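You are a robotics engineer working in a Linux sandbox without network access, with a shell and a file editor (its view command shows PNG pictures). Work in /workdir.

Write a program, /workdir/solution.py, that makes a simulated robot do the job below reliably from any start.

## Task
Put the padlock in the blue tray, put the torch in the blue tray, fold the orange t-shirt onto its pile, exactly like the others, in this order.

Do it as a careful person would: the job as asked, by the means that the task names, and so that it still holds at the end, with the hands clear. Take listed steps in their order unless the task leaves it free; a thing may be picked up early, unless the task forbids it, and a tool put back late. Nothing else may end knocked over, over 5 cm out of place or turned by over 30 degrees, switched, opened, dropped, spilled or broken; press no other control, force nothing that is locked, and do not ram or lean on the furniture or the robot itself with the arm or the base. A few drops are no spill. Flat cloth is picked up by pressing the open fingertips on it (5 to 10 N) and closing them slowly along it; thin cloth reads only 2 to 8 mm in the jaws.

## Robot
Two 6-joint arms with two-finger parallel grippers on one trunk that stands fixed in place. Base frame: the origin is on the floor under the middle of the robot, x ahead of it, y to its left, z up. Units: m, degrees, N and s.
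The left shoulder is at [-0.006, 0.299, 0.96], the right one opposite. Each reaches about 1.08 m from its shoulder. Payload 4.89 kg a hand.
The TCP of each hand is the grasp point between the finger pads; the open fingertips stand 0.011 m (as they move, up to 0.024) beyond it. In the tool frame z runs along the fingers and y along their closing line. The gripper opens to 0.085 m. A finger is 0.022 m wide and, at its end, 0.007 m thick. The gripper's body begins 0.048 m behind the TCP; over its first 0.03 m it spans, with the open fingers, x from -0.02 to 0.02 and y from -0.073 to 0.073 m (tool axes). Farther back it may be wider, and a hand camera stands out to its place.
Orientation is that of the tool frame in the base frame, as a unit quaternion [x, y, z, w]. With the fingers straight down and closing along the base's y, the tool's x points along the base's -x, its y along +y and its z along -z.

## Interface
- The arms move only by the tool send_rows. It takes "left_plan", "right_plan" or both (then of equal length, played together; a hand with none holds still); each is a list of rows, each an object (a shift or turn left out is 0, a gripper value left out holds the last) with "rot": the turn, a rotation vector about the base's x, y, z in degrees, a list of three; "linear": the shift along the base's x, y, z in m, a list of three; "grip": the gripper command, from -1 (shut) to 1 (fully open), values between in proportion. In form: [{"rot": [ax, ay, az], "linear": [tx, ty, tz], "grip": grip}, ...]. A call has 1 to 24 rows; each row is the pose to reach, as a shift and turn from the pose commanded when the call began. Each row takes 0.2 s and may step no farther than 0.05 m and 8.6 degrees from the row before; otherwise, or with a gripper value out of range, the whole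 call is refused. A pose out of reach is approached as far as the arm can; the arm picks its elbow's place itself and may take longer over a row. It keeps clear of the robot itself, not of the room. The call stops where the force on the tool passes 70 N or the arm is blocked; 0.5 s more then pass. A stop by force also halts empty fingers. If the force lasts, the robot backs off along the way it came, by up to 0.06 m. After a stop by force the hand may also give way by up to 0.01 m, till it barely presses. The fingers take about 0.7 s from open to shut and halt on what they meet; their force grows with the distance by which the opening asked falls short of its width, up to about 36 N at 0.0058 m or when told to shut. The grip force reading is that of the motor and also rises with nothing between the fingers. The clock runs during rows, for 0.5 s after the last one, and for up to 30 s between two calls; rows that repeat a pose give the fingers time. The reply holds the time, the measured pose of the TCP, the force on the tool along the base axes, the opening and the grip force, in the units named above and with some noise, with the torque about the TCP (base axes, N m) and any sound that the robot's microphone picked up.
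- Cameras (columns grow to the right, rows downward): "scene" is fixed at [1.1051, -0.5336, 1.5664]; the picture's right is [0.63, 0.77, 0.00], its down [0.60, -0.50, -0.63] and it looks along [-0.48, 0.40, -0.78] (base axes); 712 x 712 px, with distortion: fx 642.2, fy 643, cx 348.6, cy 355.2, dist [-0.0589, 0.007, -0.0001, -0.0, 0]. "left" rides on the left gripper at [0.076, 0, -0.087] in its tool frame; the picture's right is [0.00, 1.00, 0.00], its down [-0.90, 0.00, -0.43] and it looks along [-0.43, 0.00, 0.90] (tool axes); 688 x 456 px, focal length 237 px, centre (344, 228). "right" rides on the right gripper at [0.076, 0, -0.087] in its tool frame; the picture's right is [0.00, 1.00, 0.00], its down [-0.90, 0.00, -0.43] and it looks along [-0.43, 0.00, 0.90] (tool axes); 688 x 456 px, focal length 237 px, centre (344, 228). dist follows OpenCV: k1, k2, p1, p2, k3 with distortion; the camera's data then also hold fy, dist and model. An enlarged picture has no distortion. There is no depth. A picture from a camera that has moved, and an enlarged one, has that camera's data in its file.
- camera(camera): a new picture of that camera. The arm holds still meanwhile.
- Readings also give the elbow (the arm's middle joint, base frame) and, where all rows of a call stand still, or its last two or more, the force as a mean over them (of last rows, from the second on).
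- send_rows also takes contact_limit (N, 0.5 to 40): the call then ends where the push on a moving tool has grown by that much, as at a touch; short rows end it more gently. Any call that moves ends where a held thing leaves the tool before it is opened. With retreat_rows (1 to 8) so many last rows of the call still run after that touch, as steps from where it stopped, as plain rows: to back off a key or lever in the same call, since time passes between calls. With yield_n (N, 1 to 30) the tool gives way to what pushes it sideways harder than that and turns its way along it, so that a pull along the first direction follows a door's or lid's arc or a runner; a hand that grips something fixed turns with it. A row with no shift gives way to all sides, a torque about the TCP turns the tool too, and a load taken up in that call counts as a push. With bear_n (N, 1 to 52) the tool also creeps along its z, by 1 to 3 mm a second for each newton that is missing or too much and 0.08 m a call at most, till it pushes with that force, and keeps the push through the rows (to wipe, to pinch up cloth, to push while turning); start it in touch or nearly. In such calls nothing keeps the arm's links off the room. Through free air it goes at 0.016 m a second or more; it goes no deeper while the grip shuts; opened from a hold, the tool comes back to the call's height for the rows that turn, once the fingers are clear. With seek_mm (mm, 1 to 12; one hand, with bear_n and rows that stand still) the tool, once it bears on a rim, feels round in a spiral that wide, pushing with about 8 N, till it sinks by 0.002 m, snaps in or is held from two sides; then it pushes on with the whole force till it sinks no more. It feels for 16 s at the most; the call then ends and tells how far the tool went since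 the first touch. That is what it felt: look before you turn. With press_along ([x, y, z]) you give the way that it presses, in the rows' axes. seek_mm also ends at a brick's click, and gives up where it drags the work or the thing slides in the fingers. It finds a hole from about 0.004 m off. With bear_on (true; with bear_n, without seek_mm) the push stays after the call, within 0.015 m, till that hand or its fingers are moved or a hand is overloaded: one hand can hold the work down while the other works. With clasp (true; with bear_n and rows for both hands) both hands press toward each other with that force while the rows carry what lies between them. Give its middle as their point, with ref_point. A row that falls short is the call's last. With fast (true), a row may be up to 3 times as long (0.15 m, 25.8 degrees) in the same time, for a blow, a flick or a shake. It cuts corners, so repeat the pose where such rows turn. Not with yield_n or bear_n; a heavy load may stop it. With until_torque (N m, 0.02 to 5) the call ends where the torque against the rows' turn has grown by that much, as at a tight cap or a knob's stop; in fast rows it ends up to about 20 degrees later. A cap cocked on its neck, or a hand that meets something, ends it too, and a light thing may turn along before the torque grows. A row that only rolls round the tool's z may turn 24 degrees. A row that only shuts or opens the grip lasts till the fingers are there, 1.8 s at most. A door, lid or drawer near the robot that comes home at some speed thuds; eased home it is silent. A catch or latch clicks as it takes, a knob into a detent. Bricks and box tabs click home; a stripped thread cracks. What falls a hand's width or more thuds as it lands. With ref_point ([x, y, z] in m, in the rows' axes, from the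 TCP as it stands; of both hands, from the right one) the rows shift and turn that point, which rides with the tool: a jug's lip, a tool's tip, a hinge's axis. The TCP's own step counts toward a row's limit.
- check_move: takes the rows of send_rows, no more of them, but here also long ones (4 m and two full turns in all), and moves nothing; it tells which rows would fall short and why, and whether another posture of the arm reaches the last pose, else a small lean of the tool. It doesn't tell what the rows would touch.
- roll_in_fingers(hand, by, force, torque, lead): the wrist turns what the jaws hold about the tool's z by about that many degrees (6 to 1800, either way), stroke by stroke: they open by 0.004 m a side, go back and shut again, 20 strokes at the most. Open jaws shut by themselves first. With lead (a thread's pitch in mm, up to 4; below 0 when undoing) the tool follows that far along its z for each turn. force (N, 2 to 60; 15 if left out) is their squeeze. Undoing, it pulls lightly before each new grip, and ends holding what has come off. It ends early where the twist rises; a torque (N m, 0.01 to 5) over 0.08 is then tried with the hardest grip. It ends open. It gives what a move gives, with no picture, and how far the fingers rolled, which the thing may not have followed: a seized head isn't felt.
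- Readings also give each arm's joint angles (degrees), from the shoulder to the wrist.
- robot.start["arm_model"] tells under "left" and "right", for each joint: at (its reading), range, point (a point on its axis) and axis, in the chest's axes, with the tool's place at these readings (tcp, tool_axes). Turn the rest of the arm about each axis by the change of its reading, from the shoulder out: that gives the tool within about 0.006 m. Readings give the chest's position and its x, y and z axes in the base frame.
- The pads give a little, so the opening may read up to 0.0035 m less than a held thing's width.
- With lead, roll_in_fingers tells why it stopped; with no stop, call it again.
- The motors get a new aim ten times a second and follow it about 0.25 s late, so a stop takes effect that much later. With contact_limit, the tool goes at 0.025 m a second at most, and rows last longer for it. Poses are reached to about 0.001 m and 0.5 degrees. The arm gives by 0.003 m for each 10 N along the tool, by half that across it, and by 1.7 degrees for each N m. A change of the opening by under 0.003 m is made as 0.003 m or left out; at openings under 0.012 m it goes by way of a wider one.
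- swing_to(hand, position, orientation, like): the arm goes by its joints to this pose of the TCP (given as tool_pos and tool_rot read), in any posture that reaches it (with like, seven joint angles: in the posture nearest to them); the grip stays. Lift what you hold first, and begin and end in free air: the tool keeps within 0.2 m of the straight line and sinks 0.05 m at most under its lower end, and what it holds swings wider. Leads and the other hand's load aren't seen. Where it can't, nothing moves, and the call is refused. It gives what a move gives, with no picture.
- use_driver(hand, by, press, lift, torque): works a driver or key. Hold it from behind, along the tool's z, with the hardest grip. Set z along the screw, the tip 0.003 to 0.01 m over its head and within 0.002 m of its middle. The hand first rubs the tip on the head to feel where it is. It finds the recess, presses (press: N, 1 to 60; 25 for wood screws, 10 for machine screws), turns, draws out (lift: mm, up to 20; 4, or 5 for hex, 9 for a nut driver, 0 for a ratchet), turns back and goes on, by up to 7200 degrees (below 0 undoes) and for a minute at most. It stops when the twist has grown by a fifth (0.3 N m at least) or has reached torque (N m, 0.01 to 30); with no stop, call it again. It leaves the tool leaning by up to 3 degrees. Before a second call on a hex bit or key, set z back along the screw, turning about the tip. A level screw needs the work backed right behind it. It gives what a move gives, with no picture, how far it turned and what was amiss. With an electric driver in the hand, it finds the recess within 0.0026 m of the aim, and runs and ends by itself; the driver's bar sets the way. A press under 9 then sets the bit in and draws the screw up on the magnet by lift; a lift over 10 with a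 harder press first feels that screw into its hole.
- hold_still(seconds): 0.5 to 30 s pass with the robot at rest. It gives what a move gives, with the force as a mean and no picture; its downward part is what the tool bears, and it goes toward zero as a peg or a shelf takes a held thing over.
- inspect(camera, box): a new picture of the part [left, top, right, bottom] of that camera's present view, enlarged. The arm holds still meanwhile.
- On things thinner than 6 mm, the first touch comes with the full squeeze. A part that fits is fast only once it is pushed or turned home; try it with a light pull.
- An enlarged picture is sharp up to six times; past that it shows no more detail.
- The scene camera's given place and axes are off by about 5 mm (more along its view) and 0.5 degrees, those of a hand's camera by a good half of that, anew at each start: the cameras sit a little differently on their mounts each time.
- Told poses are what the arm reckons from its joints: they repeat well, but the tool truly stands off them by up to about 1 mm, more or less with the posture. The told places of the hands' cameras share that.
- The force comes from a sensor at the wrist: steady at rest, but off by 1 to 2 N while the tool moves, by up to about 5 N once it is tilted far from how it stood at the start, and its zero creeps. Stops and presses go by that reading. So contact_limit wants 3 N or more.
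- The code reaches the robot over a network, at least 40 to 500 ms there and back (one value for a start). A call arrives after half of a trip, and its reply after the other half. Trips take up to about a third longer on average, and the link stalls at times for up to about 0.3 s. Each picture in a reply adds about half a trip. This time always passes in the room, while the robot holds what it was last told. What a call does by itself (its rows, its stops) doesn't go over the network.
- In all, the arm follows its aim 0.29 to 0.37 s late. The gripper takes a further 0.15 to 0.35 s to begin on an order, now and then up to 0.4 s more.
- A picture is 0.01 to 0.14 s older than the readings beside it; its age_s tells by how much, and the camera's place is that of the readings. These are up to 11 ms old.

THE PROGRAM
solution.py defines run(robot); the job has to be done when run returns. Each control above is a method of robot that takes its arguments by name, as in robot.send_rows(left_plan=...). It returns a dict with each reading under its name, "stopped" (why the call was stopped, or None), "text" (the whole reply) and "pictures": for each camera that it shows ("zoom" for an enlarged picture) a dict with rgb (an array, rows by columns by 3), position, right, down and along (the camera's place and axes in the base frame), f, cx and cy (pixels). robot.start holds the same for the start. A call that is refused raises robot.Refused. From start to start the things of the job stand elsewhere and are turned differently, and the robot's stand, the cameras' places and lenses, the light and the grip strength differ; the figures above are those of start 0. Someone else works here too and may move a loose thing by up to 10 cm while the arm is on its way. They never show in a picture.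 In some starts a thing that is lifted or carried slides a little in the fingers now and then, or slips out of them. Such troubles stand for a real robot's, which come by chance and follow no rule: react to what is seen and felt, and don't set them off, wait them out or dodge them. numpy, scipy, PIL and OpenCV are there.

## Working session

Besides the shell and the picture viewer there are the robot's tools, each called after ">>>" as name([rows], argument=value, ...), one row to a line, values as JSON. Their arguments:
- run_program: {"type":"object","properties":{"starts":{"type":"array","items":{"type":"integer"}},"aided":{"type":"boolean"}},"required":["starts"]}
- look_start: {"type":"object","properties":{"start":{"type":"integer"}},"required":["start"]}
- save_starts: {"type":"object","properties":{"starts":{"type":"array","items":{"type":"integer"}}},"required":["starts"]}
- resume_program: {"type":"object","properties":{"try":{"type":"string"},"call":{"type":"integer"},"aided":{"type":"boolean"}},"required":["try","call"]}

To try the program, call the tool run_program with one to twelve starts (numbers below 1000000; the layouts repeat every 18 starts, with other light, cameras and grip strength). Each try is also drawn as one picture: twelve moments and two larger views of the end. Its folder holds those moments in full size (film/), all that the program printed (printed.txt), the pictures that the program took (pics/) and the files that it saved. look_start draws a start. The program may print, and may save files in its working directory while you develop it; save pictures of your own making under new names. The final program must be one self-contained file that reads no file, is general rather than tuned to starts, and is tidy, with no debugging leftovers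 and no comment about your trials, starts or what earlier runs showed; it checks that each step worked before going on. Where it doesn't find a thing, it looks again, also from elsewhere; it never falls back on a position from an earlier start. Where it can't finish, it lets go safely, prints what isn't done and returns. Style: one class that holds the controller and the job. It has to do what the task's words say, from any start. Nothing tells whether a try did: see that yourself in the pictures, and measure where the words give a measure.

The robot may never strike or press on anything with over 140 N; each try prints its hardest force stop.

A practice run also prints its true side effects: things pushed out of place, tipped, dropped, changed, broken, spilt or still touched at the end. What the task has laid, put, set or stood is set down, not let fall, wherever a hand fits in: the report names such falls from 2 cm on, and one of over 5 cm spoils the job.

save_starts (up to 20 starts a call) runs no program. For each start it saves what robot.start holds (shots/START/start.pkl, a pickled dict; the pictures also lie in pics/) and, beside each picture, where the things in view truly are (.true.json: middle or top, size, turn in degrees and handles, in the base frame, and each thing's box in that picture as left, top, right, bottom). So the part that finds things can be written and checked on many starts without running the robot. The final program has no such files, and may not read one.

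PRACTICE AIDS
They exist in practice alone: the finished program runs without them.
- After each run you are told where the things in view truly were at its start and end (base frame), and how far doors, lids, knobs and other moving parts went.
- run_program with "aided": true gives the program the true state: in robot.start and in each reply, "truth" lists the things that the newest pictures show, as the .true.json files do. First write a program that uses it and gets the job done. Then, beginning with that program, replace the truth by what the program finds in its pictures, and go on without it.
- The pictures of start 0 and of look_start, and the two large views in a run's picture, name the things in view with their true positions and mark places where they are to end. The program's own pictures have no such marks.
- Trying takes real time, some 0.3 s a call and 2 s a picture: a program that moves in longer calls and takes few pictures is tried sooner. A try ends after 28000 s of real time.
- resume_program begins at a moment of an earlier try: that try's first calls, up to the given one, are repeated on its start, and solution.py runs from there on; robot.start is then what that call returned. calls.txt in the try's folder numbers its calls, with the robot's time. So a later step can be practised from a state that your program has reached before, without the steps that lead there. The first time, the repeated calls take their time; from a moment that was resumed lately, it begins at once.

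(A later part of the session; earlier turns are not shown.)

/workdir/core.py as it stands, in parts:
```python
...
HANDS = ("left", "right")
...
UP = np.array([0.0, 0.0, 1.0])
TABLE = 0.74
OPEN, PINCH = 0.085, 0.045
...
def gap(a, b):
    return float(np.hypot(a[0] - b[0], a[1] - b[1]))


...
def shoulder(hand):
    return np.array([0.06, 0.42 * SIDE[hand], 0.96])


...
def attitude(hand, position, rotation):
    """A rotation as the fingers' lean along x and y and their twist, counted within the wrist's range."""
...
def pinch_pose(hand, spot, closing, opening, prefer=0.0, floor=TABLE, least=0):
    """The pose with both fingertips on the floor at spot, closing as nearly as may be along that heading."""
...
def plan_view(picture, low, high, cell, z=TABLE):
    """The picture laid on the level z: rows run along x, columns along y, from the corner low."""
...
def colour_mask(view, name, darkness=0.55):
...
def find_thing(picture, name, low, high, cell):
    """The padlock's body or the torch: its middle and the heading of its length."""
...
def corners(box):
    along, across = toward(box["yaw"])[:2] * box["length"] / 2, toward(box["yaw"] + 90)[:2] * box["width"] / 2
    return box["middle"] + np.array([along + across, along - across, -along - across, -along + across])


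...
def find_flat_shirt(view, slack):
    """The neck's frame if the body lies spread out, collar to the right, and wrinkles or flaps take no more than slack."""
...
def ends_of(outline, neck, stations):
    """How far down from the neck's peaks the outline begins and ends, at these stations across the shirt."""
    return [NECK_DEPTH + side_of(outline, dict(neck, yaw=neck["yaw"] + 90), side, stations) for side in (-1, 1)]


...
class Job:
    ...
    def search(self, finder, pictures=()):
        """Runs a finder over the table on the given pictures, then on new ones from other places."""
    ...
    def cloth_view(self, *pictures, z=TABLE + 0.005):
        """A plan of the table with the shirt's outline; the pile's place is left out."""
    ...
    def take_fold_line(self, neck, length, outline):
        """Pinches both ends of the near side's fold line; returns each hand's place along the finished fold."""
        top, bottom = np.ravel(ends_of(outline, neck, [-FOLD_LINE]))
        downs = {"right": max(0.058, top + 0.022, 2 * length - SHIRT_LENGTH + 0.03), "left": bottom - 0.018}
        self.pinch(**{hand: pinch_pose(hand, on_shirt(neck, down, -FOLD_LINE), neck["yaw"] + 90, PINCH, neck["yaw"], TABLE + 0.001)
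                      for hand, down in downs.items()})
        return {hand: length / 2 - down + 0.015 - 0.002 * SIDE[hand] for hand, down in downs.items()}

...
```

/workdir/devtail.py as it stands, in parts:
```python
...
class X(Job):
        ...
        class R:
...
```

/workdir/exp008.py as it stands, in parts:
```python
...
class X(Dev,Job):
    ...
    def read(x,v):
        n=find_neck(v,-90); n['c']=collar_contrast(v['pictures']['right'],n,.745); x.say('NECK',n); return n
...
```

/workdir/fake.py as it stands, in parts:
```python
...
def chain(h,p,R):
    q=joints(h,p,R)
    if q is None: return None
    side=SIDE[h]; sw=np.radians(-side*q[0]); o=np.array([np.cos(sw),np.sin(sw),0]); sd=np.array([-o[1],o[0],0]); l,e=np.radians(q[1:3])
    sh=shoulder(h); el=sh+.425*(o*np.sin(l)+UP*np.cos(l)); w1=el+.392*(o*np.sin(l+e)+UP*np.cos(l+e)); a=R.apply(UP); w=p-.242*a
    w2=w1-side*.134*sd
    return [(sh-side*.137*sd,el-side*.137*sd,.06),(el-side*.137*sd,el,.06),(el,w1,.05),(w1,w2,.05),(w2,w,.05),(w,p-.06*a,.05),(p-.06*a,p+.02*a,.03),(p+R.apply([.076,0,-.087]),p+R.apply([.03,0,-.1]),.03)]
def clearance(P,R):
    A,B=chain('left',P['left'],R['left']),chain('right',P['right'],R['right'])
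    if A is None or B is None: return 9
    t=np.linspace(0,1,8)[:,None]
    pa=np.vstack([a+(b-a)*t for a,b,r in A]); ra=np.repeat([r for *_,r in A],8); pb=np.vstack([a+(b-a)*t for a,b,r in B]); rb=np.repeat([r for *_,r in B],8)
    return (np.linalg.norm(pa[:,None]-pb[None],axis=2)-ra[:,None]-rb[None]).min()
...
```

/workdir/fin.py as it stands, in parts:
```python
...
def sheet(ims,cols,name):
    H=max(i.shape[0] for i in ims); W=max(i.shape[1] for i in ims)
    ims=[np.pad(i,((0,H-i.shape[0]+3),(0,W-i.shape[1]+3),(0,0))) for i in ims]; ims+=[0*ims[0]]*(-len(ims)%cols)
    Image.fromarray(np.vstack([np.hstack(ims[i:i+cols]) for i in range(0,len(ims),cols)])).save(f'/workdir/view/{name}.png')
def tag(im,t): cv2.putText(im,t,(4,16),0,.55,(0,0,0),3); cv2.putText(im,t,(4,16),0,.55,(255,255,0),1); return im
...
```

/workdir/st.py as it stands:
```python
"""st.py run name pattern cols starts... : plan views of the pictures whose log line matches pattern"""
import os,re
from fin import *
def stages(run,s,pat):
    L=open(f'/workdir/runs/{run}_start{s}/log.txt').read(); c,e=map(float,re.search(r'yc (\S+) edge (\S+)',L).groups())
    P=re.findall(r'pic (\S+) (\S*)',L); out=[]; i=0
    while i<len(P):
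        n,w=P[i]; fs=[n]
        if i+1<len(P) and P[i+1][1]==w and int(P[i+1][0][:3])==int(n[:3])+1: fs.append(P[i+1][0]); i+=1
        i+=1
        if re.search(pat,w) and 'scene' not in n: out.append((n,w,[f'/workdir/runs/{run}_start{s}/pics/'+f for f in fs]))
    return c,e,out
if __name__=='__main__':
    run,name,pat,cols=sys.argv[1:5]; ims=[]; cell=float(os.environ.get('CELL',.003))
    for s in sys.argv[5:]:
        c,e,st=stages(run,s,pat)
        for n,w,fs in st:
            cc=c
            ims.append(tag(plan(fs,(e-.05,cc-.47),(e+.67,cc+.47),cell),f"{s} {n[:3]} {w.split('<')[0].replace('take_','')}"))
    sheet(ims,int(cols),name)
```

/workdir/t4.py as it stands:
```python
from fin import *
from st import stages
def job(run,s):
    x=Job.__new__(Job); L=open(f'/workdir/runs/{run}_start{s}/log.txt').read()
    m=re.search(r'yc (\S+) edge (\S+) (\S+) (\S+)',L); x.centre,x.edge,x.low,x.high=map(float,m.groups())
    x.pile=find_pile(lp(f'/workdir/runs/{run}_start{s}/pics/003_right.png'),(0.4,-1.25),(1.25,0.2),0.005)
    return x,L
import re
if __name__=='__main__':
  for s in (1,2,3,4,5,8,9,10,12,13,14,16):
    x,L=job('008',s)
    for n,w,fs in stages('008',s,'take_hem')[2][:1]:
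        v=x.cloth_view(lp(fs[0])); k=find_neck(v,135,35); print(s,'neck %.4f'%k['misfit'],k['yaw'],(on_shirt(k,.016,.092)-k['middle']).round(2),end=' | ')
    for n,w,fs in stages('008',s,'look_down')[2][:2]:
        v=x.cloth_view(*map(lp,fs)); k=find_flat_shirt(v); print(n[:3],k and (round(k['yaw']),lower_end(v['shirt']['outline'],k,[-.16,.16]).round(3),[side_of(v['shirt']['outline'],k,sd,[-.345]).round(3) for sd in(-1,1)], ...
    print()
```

View /workdir/view/g.png

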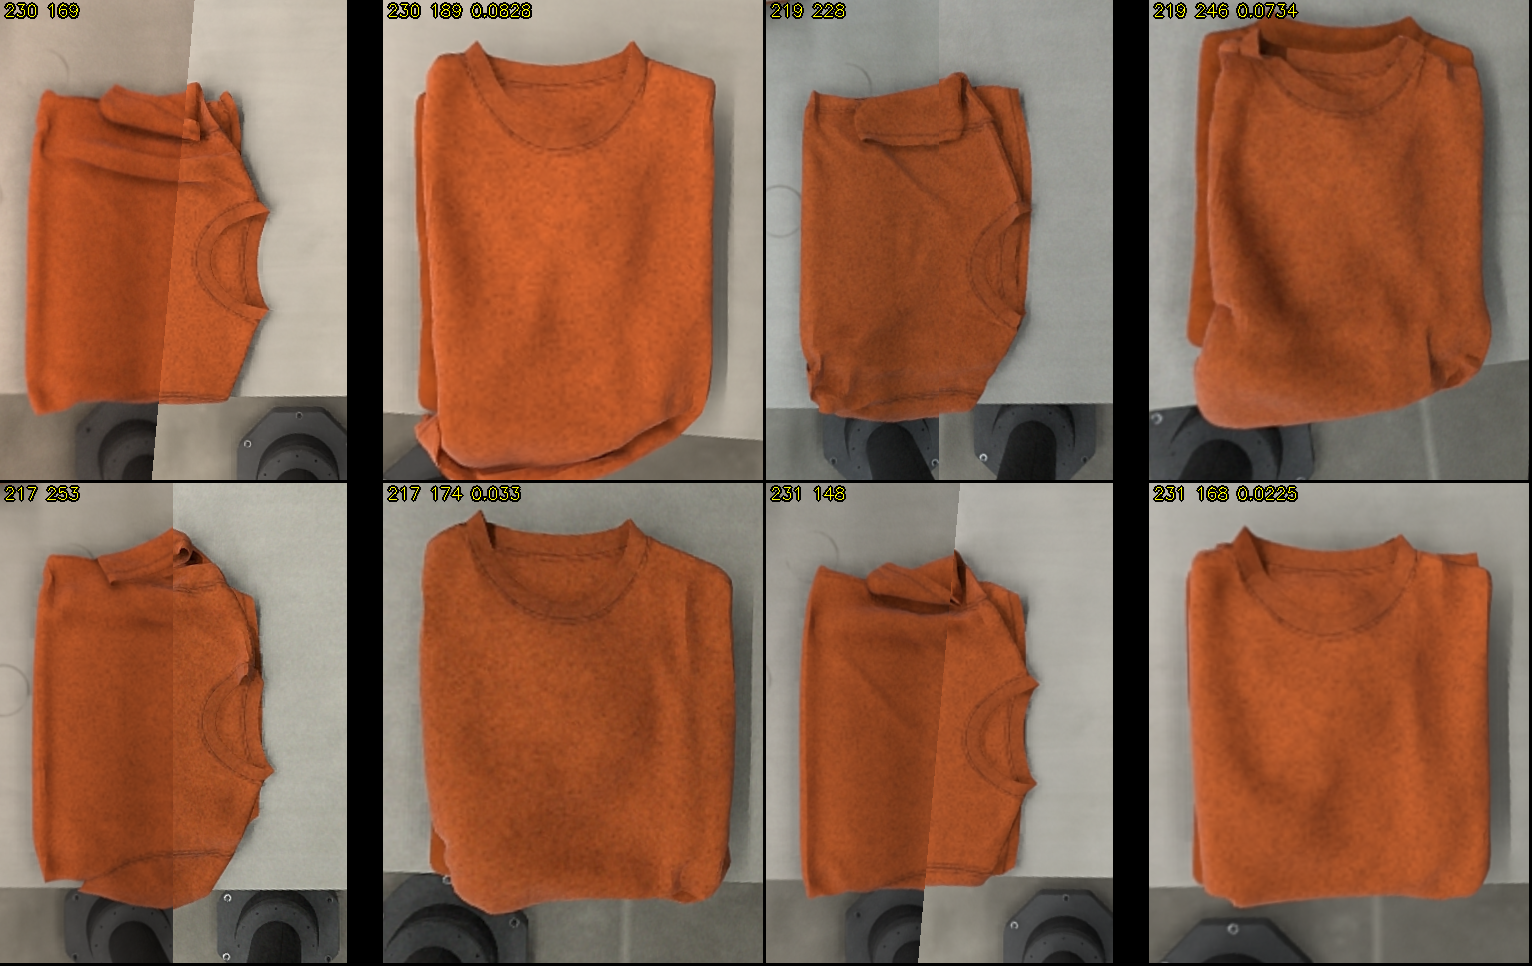

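```bash
cd /workdir && cat > hh.py <<'E'
from t4 import *
ims=[]
for run in sys.argv[1:]:
  for d in sorted(glob.glob(f'runs/{run}_start*')):
    s=d.split('start')[1]; L=open(d+'/log.txt').read()
    for g in re.finditer(r'HALF (\[.*?\]) (\S+) (\S+) (\S+)',L):
        x,_=job(run,s); x.pile=dict(x.pile,middle=x.pile['middle']-(0,corners(x.pile)[:,1].max()-x.low))
        P=re.findall(r'pic (\S+) (\S*)',L[:g.start()])
        flat=[lp(d+'/pics/'+n) for n,w in P if 'look_down<spread' in w][-2:]; half=[lp(d+'/pics/'+n) for n,w in P if 'measure_half' in w][-2:]
        v=x.cloth_view(*flat); k=find_flat_shirt(v,.2)
        if k is None: continue
        t,b=ends_of(v['shirt']['outline'],k,(-.15,.15))
        h=x.cloth_view(*half,z=TABLE+.008); n=dict(middle=np.array(eval(g.group(1))),yaw=float(g.group(2)))
        t2,b2=ends_of(h['shirt']['outline'],n,(-.2,-.15,0,.15,.2))
        w=re.search(r'pinch<take_fold_line.*?w(\S+) \| r.*w(\S+)',L[g.end():]); e=re.search(r'ERROR (\S+)',L[g.end():])
        print(run,s,'flat top',(t*1e3).round(),'bot',(b*1e3).round(),'misfit %.0f'%(k['misfit']*1e4),'| half top',(t2*1e3).round(),'fold',(b2*1e3).round()[1:4],'hem est',((2*b2[[1,3]]-b)*1e3).round(),w and w.groups(),e and e.group(1))
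E
python3 hh.py 013 014
```

```text
013 202 flat top [34. 41.] bot [656. 672.] misfit 15 | half top [57. 36. 23. 30. 39.] fold [357. 359. 350.] hem est [58. 28.] ('3.2', '8.4') 0.0205
013 203 flat top [49. 27.] bot [691. 666.] misfit 11 | half top [39. 35. 29. 51. 72.] fold [358. 359. 359.] hem est [24. 51.] ('6.6', '6.6') None
014 216 flat top [36. 37.] bot [676. 664.] misfit 16 | half top [35. 31. 22. 32. 36.] fold [351. 354. 347.] hem est [27. 31.] ('6.0', '3.2') None
014 217 flat top [24. 53.] bot [651. 666.] misfit 43 | half top [81. 56. 26. 46. 61.] fold [373. 376. 371.] hem est [95. 75.] ('3.6', '4.8') 0.033
014 217 flat top [29. 46.] bot [676. 665.] misfit 21 | half top [60. 33. 23. 30. 61.] fold [361. 363. 360.] hem est [46. 56.] ('7.7', '7.7') None
014 219 flat top [33. 35.] bot [632. 658.] misfit 22 | half top [98. 68. 25. 20. 25.] fold [355. 363. 360.] hem est [79. 62.] ('3.6', '2.3') 0.0734
014 220 flat top [33. 44.] bot [684. 660.] misfit 17 | half top [62. 34. 24. 53. 64.] fold [361. 365. 346.] hem est [38. 32.] ('4.9', '6.5') 0.0185
014 225 flat top [36. 39.] bot [682. 679.] misfit 14 | half top [46. 30. 21. 26. 30.] fold [355. 356. 354.] hem est [29. 30.] ('5.5', '7.3') 0.0205
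014 230 flat top [32. 46.] bot [683. 678.] misfit 15 | half top [51. 32. 18. 42. 48.] fold [362. 363. 360.] hem est [41. 42.] ('4.0', '3.2') 0.0828
014 231 flat top [35. 40.] bot [677. 676.] misfit 14 | half top [46. 32. 25. 23. 28.] fold [357. 360. 356.] hem est [36. 35.] ('3.2', '4.5') 0.0225
014 233 flat top [27. 49.] bot [637. 654.] misfit 48 | half top [83. 59. 40. 43. 57.] fold [364. 370. 366.] hem est [91. 78.] ('7.5', '7.1') None
```

```bash
cd /workdir && grep -E "yc |fold_in_half|!!|PILE" runs/014_start228/log.txt | head -14 | cut -c1-420; cat dry.py; cat fake.py; grep -h "^yc" runs/014_*/log.txt | awk '{printf "%.2f %.2f %.2f %.2f\n",$2,$4,$5,$6}' | uniq
```

```text
     !! ["stopped in row 1 (left hand): the force on the tool changed by as much as was asked; the commanded pose now lies on the row's line, as far along as the tool got"]
     !! ["stopped in row 1 (left hand): the force on the tool changed by as much as was asked; the commanded pose now lies on the row's line, as far along as the tool got"]
yc 0.08000000000000002 edge 0.45000000000000007 -0.36 0.611
PILE [0.7375, -0.5493470276139067] 19.0
     !! ["stopped in row 3 (left hand): the force on the tool changed by as much as was asked; the commanded pose now lies on the row's line, as far along as the tool got"]
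     !! ["stopped in row 1 (left hand): the force on the tool changed by as much as was asked; the commanded pose now lies on the row's line, as far along as the tool got"]
     !! ["stopped in row 3 (left hand): the force on the tool changed by as much as was asked; the commanded pose now lies on the row's line, as far along as the tool got"]
     !! ["stopped in row 1 (left hand): the force on the tool changed by as much as was asked; the commanded pose now lies on the row's line, as far along as the tool got"]
     !! ["stopped in row 1 (left hand): the force on the tool changed by as much as was asked; the commanded pose now lies on the row's line, as far along as the tool got"]
     !! ["stopped in row 1 (left hand): the force on the tool changed by as much as was asked; the commanded pose now lies on the row's line, as far along as the tool got"]
[ 2731] t=274.1 fold_in_half<fold_onto_pile<fold_shirt n=5 | l [0.973, 0.086, 0.884] F[-1.8, 0.1, 0.3] w85.3 | r [0.543, 0.046, 0.884] F[-0.2, -0.2, 0.3] w85.3
[ 2733] t=276.2 pinch<fold_in_half<fold_onto_pile<fold_shirt n=10 | l [0.973, 0.047, 0.815] F[-1.1, 0.4, -0.4] w45.1 | r [0.543, 0.079, 0.824] F[-0.3, -0.1, 0.8] w45.1
     !! ['right hand out of reach, approached as far as the arm can: row 1 (row 1: the arm would meet the other arm; short by 0.012 m and 2.0 degrees)']
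yc 0.08000000000000002 edge 0.45000000000000007 -0.36 0.611
"""dry.py MODE [layout]: MODE = sequence of views after the heap: N,H (diagonals), n,h (mirrored), T (face down)"""
import sys; sys.path.insert(0,'/workdir')
import os,time; os.chdir('/tmp')
from fake import *
import core, traceback
HALF=[(0,.025),(.042,.019),(.076,0),(.089,.016),(.208,.058),(.358,.168),(.285,.303),(.235,.283),(.235,.675)]
SH=np.array(HALF+[(-u,v) for u,v in HALF[:0:-1]])
def render(x,*polys,lim=None):
    low=np.array((x.edge-.1,x.low-.3)); X,Y=np.meshgrid(np.arange(low[0],x.edge+.7,.0025),np.arange(low[1],x.high+.2,.0025),indexing='ij')
    m=np.zeros(X.shape,np.uint8)
    for poly in polys: cv2.fillPoly(m,[np.rint((np.array(poly)-low)/.0025)[:,::-1].astype(np.int32)],1)
    m=m>0; v=dict(low=low,cell=.0025,x=X,y=Y,seen=X>x.edge); m&=v['seen']
    if lim: m&=lim(X,Y)
    v['known']=shrunk(v['seen'],4); v['shirt']=pieces(v,m,.004)[0]; return v
def diagonal(x,A,mirror):
    B=np.array((-.225,.665)); A=np.array(A); d=unit(B-A); q=SH-(A+B)/2; a,b=q@d,q@(-d[1],d[0]); a=a*(-1 if mirror else 1)
    return render(x,*[np.column_stack([x.last+sg*b,x.centre+a]) for sg in(1,-1)],lim=lambda X,Y:X<x.last+.01)
G={}
core.find_collar=lambda p,g,r,z: dict(g,contrast=.005 if G['v'] in 'THh' else .03)
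class Y(Job):
    def picture(s,c): return None
    def look_closely(s,h,f,r,z): s.travel(**{h:s.viewpoint(h,r['middle'],z)}); return r
    def look_at_pile(s,g): s.travel(right=s.viewpoint('right',g['middle'],.46,g['yaw']+90),rest=1); s.pile=dict(s.pile,**g)
    def fold_error(s): s.look_at_pile(s.pile); return 0
    def working_place(s,l):
        s.wp=super().working_place(l); return s.wp
    def lay_on_pile(s,*a): s.at=s.pile; super().lay_on_pile(*a)
    def fold_in_half(s,*a): s.g=super().fold_in_half(*a); s.w=gap(s.tips('left'),s.tips('right')); return s.g
    def put_down(s):
        e=sys.exc_info()[1]
        if e: print('   SB',e,[q.name for q in traceback.extract_tb(e.__traceback__)])
        super().put_down()
    def cloth_view(s,*a,**k):
        st=[f.name for f in traceback.extract_stack()]; e,c=s.edge,s.centre
        if 'take_lowest' in st:
            h=[h for h in HANDS if s.opening(h)<.02][0]; p=s.position(h)[:2]; t=np.array([e+.08,c-.17*SIDE[h]]); return render(s,[t,p+(.05,0),p-(.05,0)])
        ts=lambda ax,y:np.column_stack([ax+SH[:,0],y+SH[:,1]])
        if 'take_shoulder' in st: return render(s,np.column_stack([e+.09+SH[:,1],c+SH[:,0]]),lim=lambda X,Y:X<e+.45)
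        if 'measure_half' in st: ax,y=s.g['middle']; return render(s,ts(ax,y-.025),lim=lambda X,Y:Y<y+.325)
        if 'look_down' in st: G['v']=G['q'].pop(0) if G['q'] else 'F'
        v=G['v']
        if v=='0': m=np.array([e+.3,s.low+.3]); return render(s,m+[(.1,.1),(.1,-.1),(-.1,-.1),(-.1,.1)])
        if v in 'Nn': return diagonal(s,(.34,.17),v=='n')
        if v in 'Hh':
            sg=1 if v=='H' else -1; f=s.last; return render(s,[(f,c+sg*.36),(f-.37,c+sg*.11),(f-.2,c-sg*.2),(f-.26,c-sg*.22),(f-.26,c-sg*.36),(f,c-sg*.36)])
        return render(s,ts(s.last-(.14 if v=='T' else .26),c-.35),lim=lambda X,Y:X<s.last+.02)
    def look_down(s,*a):
        s.last=((s.tips('left')+s.tips('right'))/2)[0]; return super().look_down(*a)
    def move(s,*a,**k):
        if k.get('contact_limit')==3:
            st=[f.name for f in traceback.extract_stack()]; w=.76 if 'lay_by_ends' in st else .44 if 'take_two' in st and G['v'] in 'Hh' else .6
            k={h:(s.position(h)+(0,sd*(w-s.held_width())/2,0),) for h,sd in SIDE.items()}
        return super().move(*a,**k)
MODE=sys.argv[1]
for no in (sorted(LAY) if len(sys.argv)<3 else map(int,sys.argv[2:])):
    G['q']=list('0'+MODE)
    f=Fake(); f.Refused=KeyError; x=Y(f); x.no=no; setup(x,no); t=f.t; t0=time.process_time(); x.wp=x.at=x.g=x.pile; x.w=0
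    try: x.fold_shirt(0); x.put_back()
    except Setback as e: print('SB',e,[q.name for q in traceback.extract_tb(e.__traceback__)][1:])
    W={}
    for w in f.warn:
        k=(w[0],w[1])
        if k not in W or (w[1]=='clear' and w[2]<W[k][0]): W[k]=w[2:]
    r=lambda q:(*q['middle'].round(2).tolist(),round(q['yaw']))
    print(no,'e%.2f c%.2f'%(x.edge,x.centre),'t',round(f.t-t),'w%.2f ax%.2f'%(x.w,x.g['middle'][0]-x.edge),r(x.wp),r(x.at),str(W).replace('np.float64',''))
"""kinematic dry run of motion plans: no physics"""
import sys; sys.path.insert(0,'/workdir')
from core import *
class Fake:
    def __init__(s):
        s.p={'left':np.array([.5,.55,1.2]),'right':np.array([.5,-.55,1.2])}; s.R={h:turned(0,10) for h in HANDS}; s.w={h:OPEN for h in HANDS}; s.t=0; s.warn=[]; s.start=s.state(); s.minclear=9
    def state(s):
        o={'stopped':None,'text':'','time_s':s.t}
        for h in HANDS: o.update({h+'_tool_pos':s.p[h].tolist(),h+'_tool_rot':s.R[h].as_quat().tolist(),h+'_gripper_width':max(s.w[h],.003),h+'_contact_force':[0,0,0]})
        return o
    def send_rows(s,**k):
        base={h:(s.p[h],s.R[h]) for h in HANDS}; n=max(len(k.get(h+'_plan',[])) for h in HANDS); assert n<=24
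        import traceback
        who=[f.name for f in traceback.extract_stack() if f.name not in('<module>','send','play','move','send_rows','travel','haul','haul_pair','pinch','guide')][-1]
        for i in range(n):
            for h in HANDS:
                if h+'_plan' not in k: continue
                r=k[h+'_plan'][i]; p=base[h][0]+r['linear']; R=Rot.from_rotvec(r['rot'],degrees=True)*base[h][1]; m=3 if k.get('fast') else 1
                assert np.linalg.norm(p-s.p[h])<=.05*m+1e-6 and np.degrees((R*s.R[h].inv()).magnitude())<=8.6*m,'step'
                s.p[h],s.R[h]=p,R
                if 'grip' in r: s.w[h]=(r['grip']+1)/2*OPEN
                if not reachable(h,p,R,2): s.warn.append((who,h,p.round(2).tolist(),None if joints(h,p,R) is None else joints(h,p,R).round().tolist()))
            c=clearance(s.p,s.R)
            if c<0.03: s.warn.append((who,'clear',round(c,3),s.p['left'].round(2).tolist(),s.p['right'].round(2).tolist()))
        s.t+=n*.2+.9
        return s.state()
def chain(h,p,R):
    q=joints(h,p,R)
    if q is None: return None
    side=SIDE[h]; sw=np.radians(-side*q[0]); o=np.array([np.cos(sw),np.sin(sw),0]); sd=np.array([-o[1],o[0],0]); l,e=np.radians(q[1:3])
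    sh=shoulder(h); el=sh+.425*(o*np.sin(l)+UP*np.cos(l)); w1=el+.392*(o*np.sin(l+e)+UP*np.cos(l+e)); a=R.apply(UP); w=p-.242*a
    w2=w1-side*.134*sd
    return [(sh-side*.137*sd,el-side*.137*sd,.06),(el-side*.137*sd,el,.06),(el,w1,.05),(w1,w2,.05),(w2,w,.05),(w,p-.06*a,.05),(p-.06*a,p+.02*a,.03),(p+R.apply([.076,0,-.087]),p+R.apply([.03,0,-.1]),.03)]
def clearance(P,R):
    A,B=chain('left',P['left'],R['left']),chain('right',P['right'],R['right'])
    if A is None or B is None: return 9
    t=np.linspace(0,1,8)[:,None]
    pa=np.vstack([a+(b-a)*t for a,b,r in A]); ra=np.repeat([r for *_,r in A],8); pb=np.vstack([a+(b-a)*t for a,b,r in B]); rb=np.repeat([r for *_,r in B],8)
    return (np.linalg.norm(pa[:,None]-pb[None],axis=2)-ra[:,None]-rb[None]).min()
LAY={3:(.45,.25,(.76,-.61),-10),5:(.45,.25,(.78,-.52),-5),7:(.5,.2,(.79,-.74),15),0:(.6,0.,(.84,-.91),10),1:(.5,.3,(.76,-.56),20),10:(.45,.3,(.78,-.46),-10),13:(.45,.15,(.78,-.68),-5),14:(.6,.4,(.95,-.4),5),15:(.6,.4,(.83,-.55),5),16:(.6,.5,(.92,-.39),-5),2:(.5,.2,(.75,-.74),15),4:(.55,.15,(.88,-.72),20),6:(.55,.15,(.83,-.78),-5),9:(.55,.4,(.82,-.4),15),8:(.45,.15,(.68,-.68),-5),17:(.55,.5,(.86,-.31),5),12:(.45,.45,(.73,-.52),20)}
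def setup(x,no):
    e,ty,pm,py=LAY[no]; x.edge=e; x.tray=dict(middle=np.array([e+.27,ty]),yaw=90.,length=.17,width=.13); x.pile=dict(middle=np.array(pm),yaw=float(py),length=.35,width=.28); x.end=ty+.345
-0.25 0.60 -0.73 0.16
0.00 0.50 -0.45 0.46
-0.00 0.45 -0.50 0.41
-0.10 0.55 -0.60 0.31
0.08 0.55 -0.36 0.57
0.04 0.55 -0.40 0.50
0.08 0.45 -0.36 0.61
0.09 0.60 -0.35 0.56
0.08 0.60 -0.36 0.56
0.08 0.60 -0.40 0.55
0.09 0.55 -0.35 0.66
```

```bash
cd /workdir && grep -E "fold_in_half" -A1 runs/014_start228/log.txt | grep -v "^--" | head -14 | cut -c1-330; python3 - <<'E'
import sys; sys.path.insert(0,'/workdir')
from fake import *
def cl(l,r,yaw=0,ll=16,lr=16):
    P={'left':np.array(l),'right':np.array(r)}
    g={h:pinch_pose(h,P[h][:2],yaw+90,PINCH,yaw,least=q) for h,q in (('left',ll),('right',lr))}
    P={h:g[h][0]+(l[2]-.768)*UP for h in HANDS}; R={h:g[h][1] for h in HANDS}
    A,B=chain('left',P['left'],R['left']),chain('right',P['right'],R['right']); t=np.linspace(0,1,12)[:,None]
    best=min((np.linalg.norm((a+(b-a)*t)[:,None]-(c+(d-c)*t)[None],axis=2).min()-r-s,i,j) for i,(a,b,r) in enumerate(A) for j,(c,d,s) in enumerate(B))
    return round(best[0],3),best[1:],attitude('left',P['left'],R['left']).round(),attitude('right',P['right'],R['right']).round()
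print('228',cl((.973,.047,.81),(.543,.087,.81),-5))
print('225',cl((1.02,.047,.77),(.643,.088,.77),-6))
print('219',cl((.966,-.028,.77),(.586,.007,.77),-5))
print('230',cl((1.022,.061,.77),(.663,.108,.77),-7))
print('217',cl((.984,-.029,.77),(.602,-.004,.77),-4))
for lr in(0,8,16,24,32,40): print(lr,cl((.973,.047,.77),(.543,.087,.77),-5,16,lr))
for ll in(0,8,24,32,40): print(ll,cl((.973,.047,.77),(.543,.087,.77),-5,ll,16))
E
```

```text
[ 2731] t=274.1 fold_in_half<fold_onto_pile<fold_shirt n=5 | l [0.973, 0.086, 0.884] F[-1.8, 0.1, 0.3] w85.3 | r [0.543, 0.046, 0.884] F[-0.2, -0.2, 0.3] w85.3
[ 2733] t=276.2 pinch<fold_in_half<fold_onto_pile<fold_shirt n=10 | l [0.973, 0.047, 0.815] F[-1.1, 0.4, -0.4] w45.1 | r [0.543, 0.079, 0.824] F[-0.3, -0.1, 0.8] w45.1
     !! ['right hand out of reach, approached as far as the arm can: row 1 (row 1: the arm would meet the other arm; short by 0.012 m and 2.0 degrees)']
[ 2755] t=292.3 fold_in_half<fold_onto_pile<fold_shirt n=5 | l [0.973, 0.086, 0.884] F[-1.4, -0.5, -0.2] w85.3 | r [0.543, 0.046, 0.884] F[0.0, -0.2, 0.1] w85.3
[ 2757] t=293.7 pinch<fold_in_half<fold_onto_pile<fold_shirt n=10 | l [0.974, 0.081, 0.876] F[-1.5, -0.8, -1.4] w45.1 | r [0.544, 0.051, 0.876] F[0.1, 0.3, 1.0] w45.1
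     !! ['stopped in row 2 (left hand): the arm was blocked (arm near the other arm); the commanded pose is now the measured one']
[ 2780] t=310.6 fold_in_half<fold_onto_pile<fold_shirt n=6 | l [0.973, 0.088, 0.885] F[-1.0, 0.0, 0.2] w85.3 | r [0.543, 0.045, 0.883] F[-0.2, 0.0, 0.7] w85.3
[ 2784] t=313.4 pinch<fold_in_half<fold_onto_pile<fold_shirt n=10 | l [0.973, 0.045, 0.814] F[-1.2, 0.2, -0.4] w45.1 | r [0.543, 0.079, 0.824] F[-0.2, 0.0, 0.7] w45.1
     !! ['right hand out of reach, approached as far as the arm can: row 1 (row 1: the arm would meet the other arm; short by 0.011 m and 2.0 degrees)']
[ 2805] t=329.8 fold_in_half<fold_onto_pile<fold_shirt n=5 | l [0.973, 0.088, 0.885] F[-2.1, -0.7, 0.1] w85.3 | r [0.542, 0.045, 0.884] F[0.1, -0.1, 0.7] w85.3
[ 2806] t=331.1 pinch<fold_in_half<fold_onto_pile<fold_shirt n=10 | l [0.973, 0.085, 0.885] F[-1.8, -0.5, 0.4] w45.1 | r [0.543, 0.046, 0.882] F[0.1, -0.3, 0.7] w45.1
     !! ['stopped in row 2 (left hand): the arm was blocked (arm near the other arm); the commanded pose is now the measured one']
[ 2827] t=347.5 fold_in_half<fold_onto_pile<fold_shirt n=6 | l [0.972, 0.086, 0.885] F[-2.0, -0.2, 0.6] w85.3 | r [0.543, 0.044, 0.884] F[-0.3, -0.2, 0.3] w85.3
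[ 2829] t=349.4 pinch<fold_in_half<fold_onto_pile<fold_shirt n=10 | l [0.973, 0.048, 0.813] F[-1.0, 0.4, 0.0] w45.1 | r [0.544, 0.08, 0.822] F[-0.9, -0.1, 0.0] w45.1
228 (np.float64(0.002), (0, 4), array([24., -2., -5.]), array([16., -1., -5.]))
225 (np.float64(0.046), (0, 4), array([36., -4., -6.]), array([16., -2., -6.]))
219 (np.float64(0.069), (0, 4), array([32., -3., -5.]), array([16., -1., -5.]))
230 (np.float64(0.048), (0, 4), array([36., -4., -7.]), array([16., -2., -7.]))
217 (np.float64(0.08), (0, 4), array([36., -3., -4.]), array([16., -1., -4.]))
0 (np.float64(0.041), (0, 4), array([24., -2., -5.]), array([ 0., -0., -5.]))
8 (np.float64(0.027), (0, 4), array([24., -2., -5.]), array([ 8., -1., -5.]))
16 (np.float64(0.006), (0, 4), array([24., -2., -5.]), array([16., -1., -5.]))
24 (np.float64(-0.003), (0, 4), array([24., -2., -5.]), array([24., -2., -5.]))
32 (np.float64(0.004), (0, 4), array([24., -2., -5.]), array([32., -3., -5.]))
40 (np.float64(0.017), (0, 4), array([24., -2., -5.]), array([40., -3., -5.]))
0 (np.float64(0.006), (0, 4), array([24., -2., -5.]), array([16., -1., -5.]))
8 (np.float64(0.006), (0, 4), array([24., -2., -5.]), array([16., -1., -5.]))
24 (np.float64(0.006), (0, 4), array([24., -2., -5.]), array([16., -1., -5.]))
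32 (np.float64(0.023), (0, 4), array([32., -3., -5.]), array([16., -1., -5.]))
40 (np.float64(0.027), (0, 4), array([40., -3., -5.]), array([16., -1., -5.]))
```

```bash
cd /workdir && cat > cl.py <<'E'
import sys; sys.path.insert(0,'/workdir')
from fake import *
def cl(l,r,yaw,ll,lr,dz=0):
    try: g={h:pinch_pose(h,np.array(p),yaw+90,PINCH,yaw,least=q) for h,p,q in (('left',l,ll),('right',r,lr))}
    except Setback: return np.nan
    return clearance({h:g[h][0]+dz*UP for h in HANDS},{h:g[h][1] for h in HANDS})
for y in (0.0,.06,.12,.16):
  for xn in (.52,.56,.60,.65,.70):
    row=[]
    for w in (.33,.38,.43):
        l=np.array((xn+w,y-.04))
        if gap(l,shoulder('left'))>1.04: row.append('      -        '); continue
        row.append(' '.join('%3.0f'%(1e3*min(cl(l,(xn,y),-6,ll,lr,dz) for dz in(0,.06))) for ll,lr in((16,16),(16,0),(36,0),(44,36))))
    print(y,xn,' | '.join(row))
E
python3 cl.py
```

```text
0.0 0.52  89  80  11  40 |  46  81  60  65 |  40  73  80  36
0.0 0.56  76  79  10  40 |  59  91  59  47 |  52  86  86  18
0.0 0.6  86  48   9  39 |  73  59  59  34 |       -        
0.0 0.65  38   9   9  39 |       -         |       -        
0.0 0.7       -         |       -         |       -        
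0.06 0.52  86  78   8  39 |  38  71  58  61 |   5  42  66  32
0.06 0.56  70  77   8  38 |  23  60  58  42 |  22  57  60   4
0.06 0.6  54  77   8  38 |  46  76  57  23 |       -        
0.06 0.65  69  32   7  38 |       -         |       -        
0.06 0.7       -         |       -         |       -        
0.12 0.52  86  76   7  37 |  37  65  57  51 | -20  17  54  21
0.12 0.56  70  71   7  37 |  15  47  56  43 | -10  29  46   4
0.12 0.6  50  65   6  37 |  12  48  56  21 |   7  42  42 -28
0.12 0.65  41  60   6  37 |  36  56  56  -2 |       -        
0.12 0.7  36   6   6  34 |       -         |       -        
0.16 0.52  88  67   6  37 |  40  63  56  47 | -20  12  49  18
0.16 0.56  71  60   6  36 |  15  43  56  39 | -31   9  37   3
0.16 0.6  50  54   6  36 | -10  28  54  24 | -10  26  31 -28
0.16 0.65  21  50   6  36 |  21  52  51  -3 |       -        
0.16 0.7  47  18   6  32 |       -         |       -        
```

```bash
cd /workdir && grep -E "pic |SETBACK" runs/014_start226/log.txt | cut -c1-100 | sed -n '8,44p'; grep -E "pic |SETBACK" runs/014_start222/log.txt | cut -c1-100 | sed -n '8,18p'
```

```text
   pic 026_left.png look_closely<put_in_tray
   pic 028_left.png look_closely<put_in_tray
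   pic 030_left.png pick_up<put_in_tray
   pic 038_left.png set_down<put_in_tray
   pic 039_scene.png tray_from_afar<set_down<put_in_tray
   pic 041_left.png set_down<put_in_tray
   pic 042_scene.png tray_from_afar<set_down<put_in_tray
   pic 044_left.png set_down<put_in_tray
   pic 045_scene.png tray_from_afar<set_down<put_in_tray
   pic 047_left.png set_down<put_in_tray
   pic 048_scene.png tray_from_afar<set_down<put_in_tray
   pic 053_left.png put_in_tray
SETBACK the torch is not in the tray
   pic 055_left.png search<put_in_tray
   pic 057_left.png search<put_in_tray
   pic 058_scene.png search<put_in_tray
   pic 060_left.png look_closely<put_in_tray
   pic 062_left.png look_closely<put_in_tray
   pic 065_left.png pick_up<put_in_tray
SETBACK the torch has been moved
   pic 067_left.png search<put_in_tray
   pic 069_left.png search<put_in_tray
   pic 070_scene.png search<put_in_tray
   pic 072_left.png look_closely<put_in_tray
   pic 074_left.png look_closely<put_in_tray
   pic 077_left.png pick_up<put_in_tray
SETBACK the torch has been moved
   pic 079_left.png search<put_in_tray
   pic 082_left.png search<put_in_tray
   pic 083_scene.png search<put_in_tray
   pic 085_left.png look_closely<put_in_tray
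   pic 087_left.png look_closely<put_in_tray
   pic 090_left.png pick_up<put_in_tray
SETBACK the torch has been moved
   pic 092_left.png search<put_in_tray
   pic 093_scene.png search<put_in_tray
   pic 095_left.png search<put_in_tray
   pic 026_left.png look_closely<put_in_tray
   pic 028_left.png look_closely<put_in_tray
   pic 030_left.png pick_up<put_in_tray
SETBACK the torch did not come between the jaws
   pic 037_left.png search<put_in_tray
   pic 039_left.png search<put_in_tray
   pic 041_left.png look_closely<put_in_tray
   pic 044_left.png look_closely<put_in_tray
   pic 046_left.png pick_up<put_in_tray
SETBACK the torch did not come between the jaws
   pic 053_left.png search<put_in_tray
```

```bash
cd /workdir && python3 - <<'E'
from fin import *
ims=[]
for s,n in ((226,'053'),(226,'062'),(226,'065'),(222,'028')):
    p=lp(f'runs/014_start{s}/pics/{n}_left.png'); c=p['position'][:2]+p['along'][:2]*(p['position'][2]-.76)/-p['along'][2]*.5
    v=plan_view(p,c-.17,c+.17,.001,.766); im=v['rgb'].copy(); f=find_thing(p,'torch',c-.22,c+.22,.001); print(s,n,f)
    m=np.zeros_like(im)
    for k,dk in enumerate((.55,.44,.35,.28)): m[colour_mask(v,'torch',dk)]=60*(k+1)
    m[colour_mask(v,'tray')]=(0,0,255)
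    ims+=[tag(np.ascontiguousarray(im[::-1,::-1]),f'{s} {n}'),np.ascontiguousarray(m[::-1,::-1])]
sheet(ims,4,'g')
E
```

```text
226 053 {'middle': array([0.93611871, 0.3745015 ]), 'yaw': 80.34010314941406, 'length': 0.06730851745605469, 'width': 0.06443495178222657, 'misfit': 0.027743469238281256}
226 062 {'middle': array([0.92919324, 0.37060364]), 'yaw': 61.927513122558594, 'length': 0.05376470565795898, 'width': 0.03835293960571289, 'misfit': 0.011882354736328128}
226 065 None
222 028 {'middle': array([0.6713717 , 0.25543454]), 'yaw': -90.0, 'length': 0.06199998474121094, 'width': 0.041, 'misfit': 0.0010000152587890596}
```

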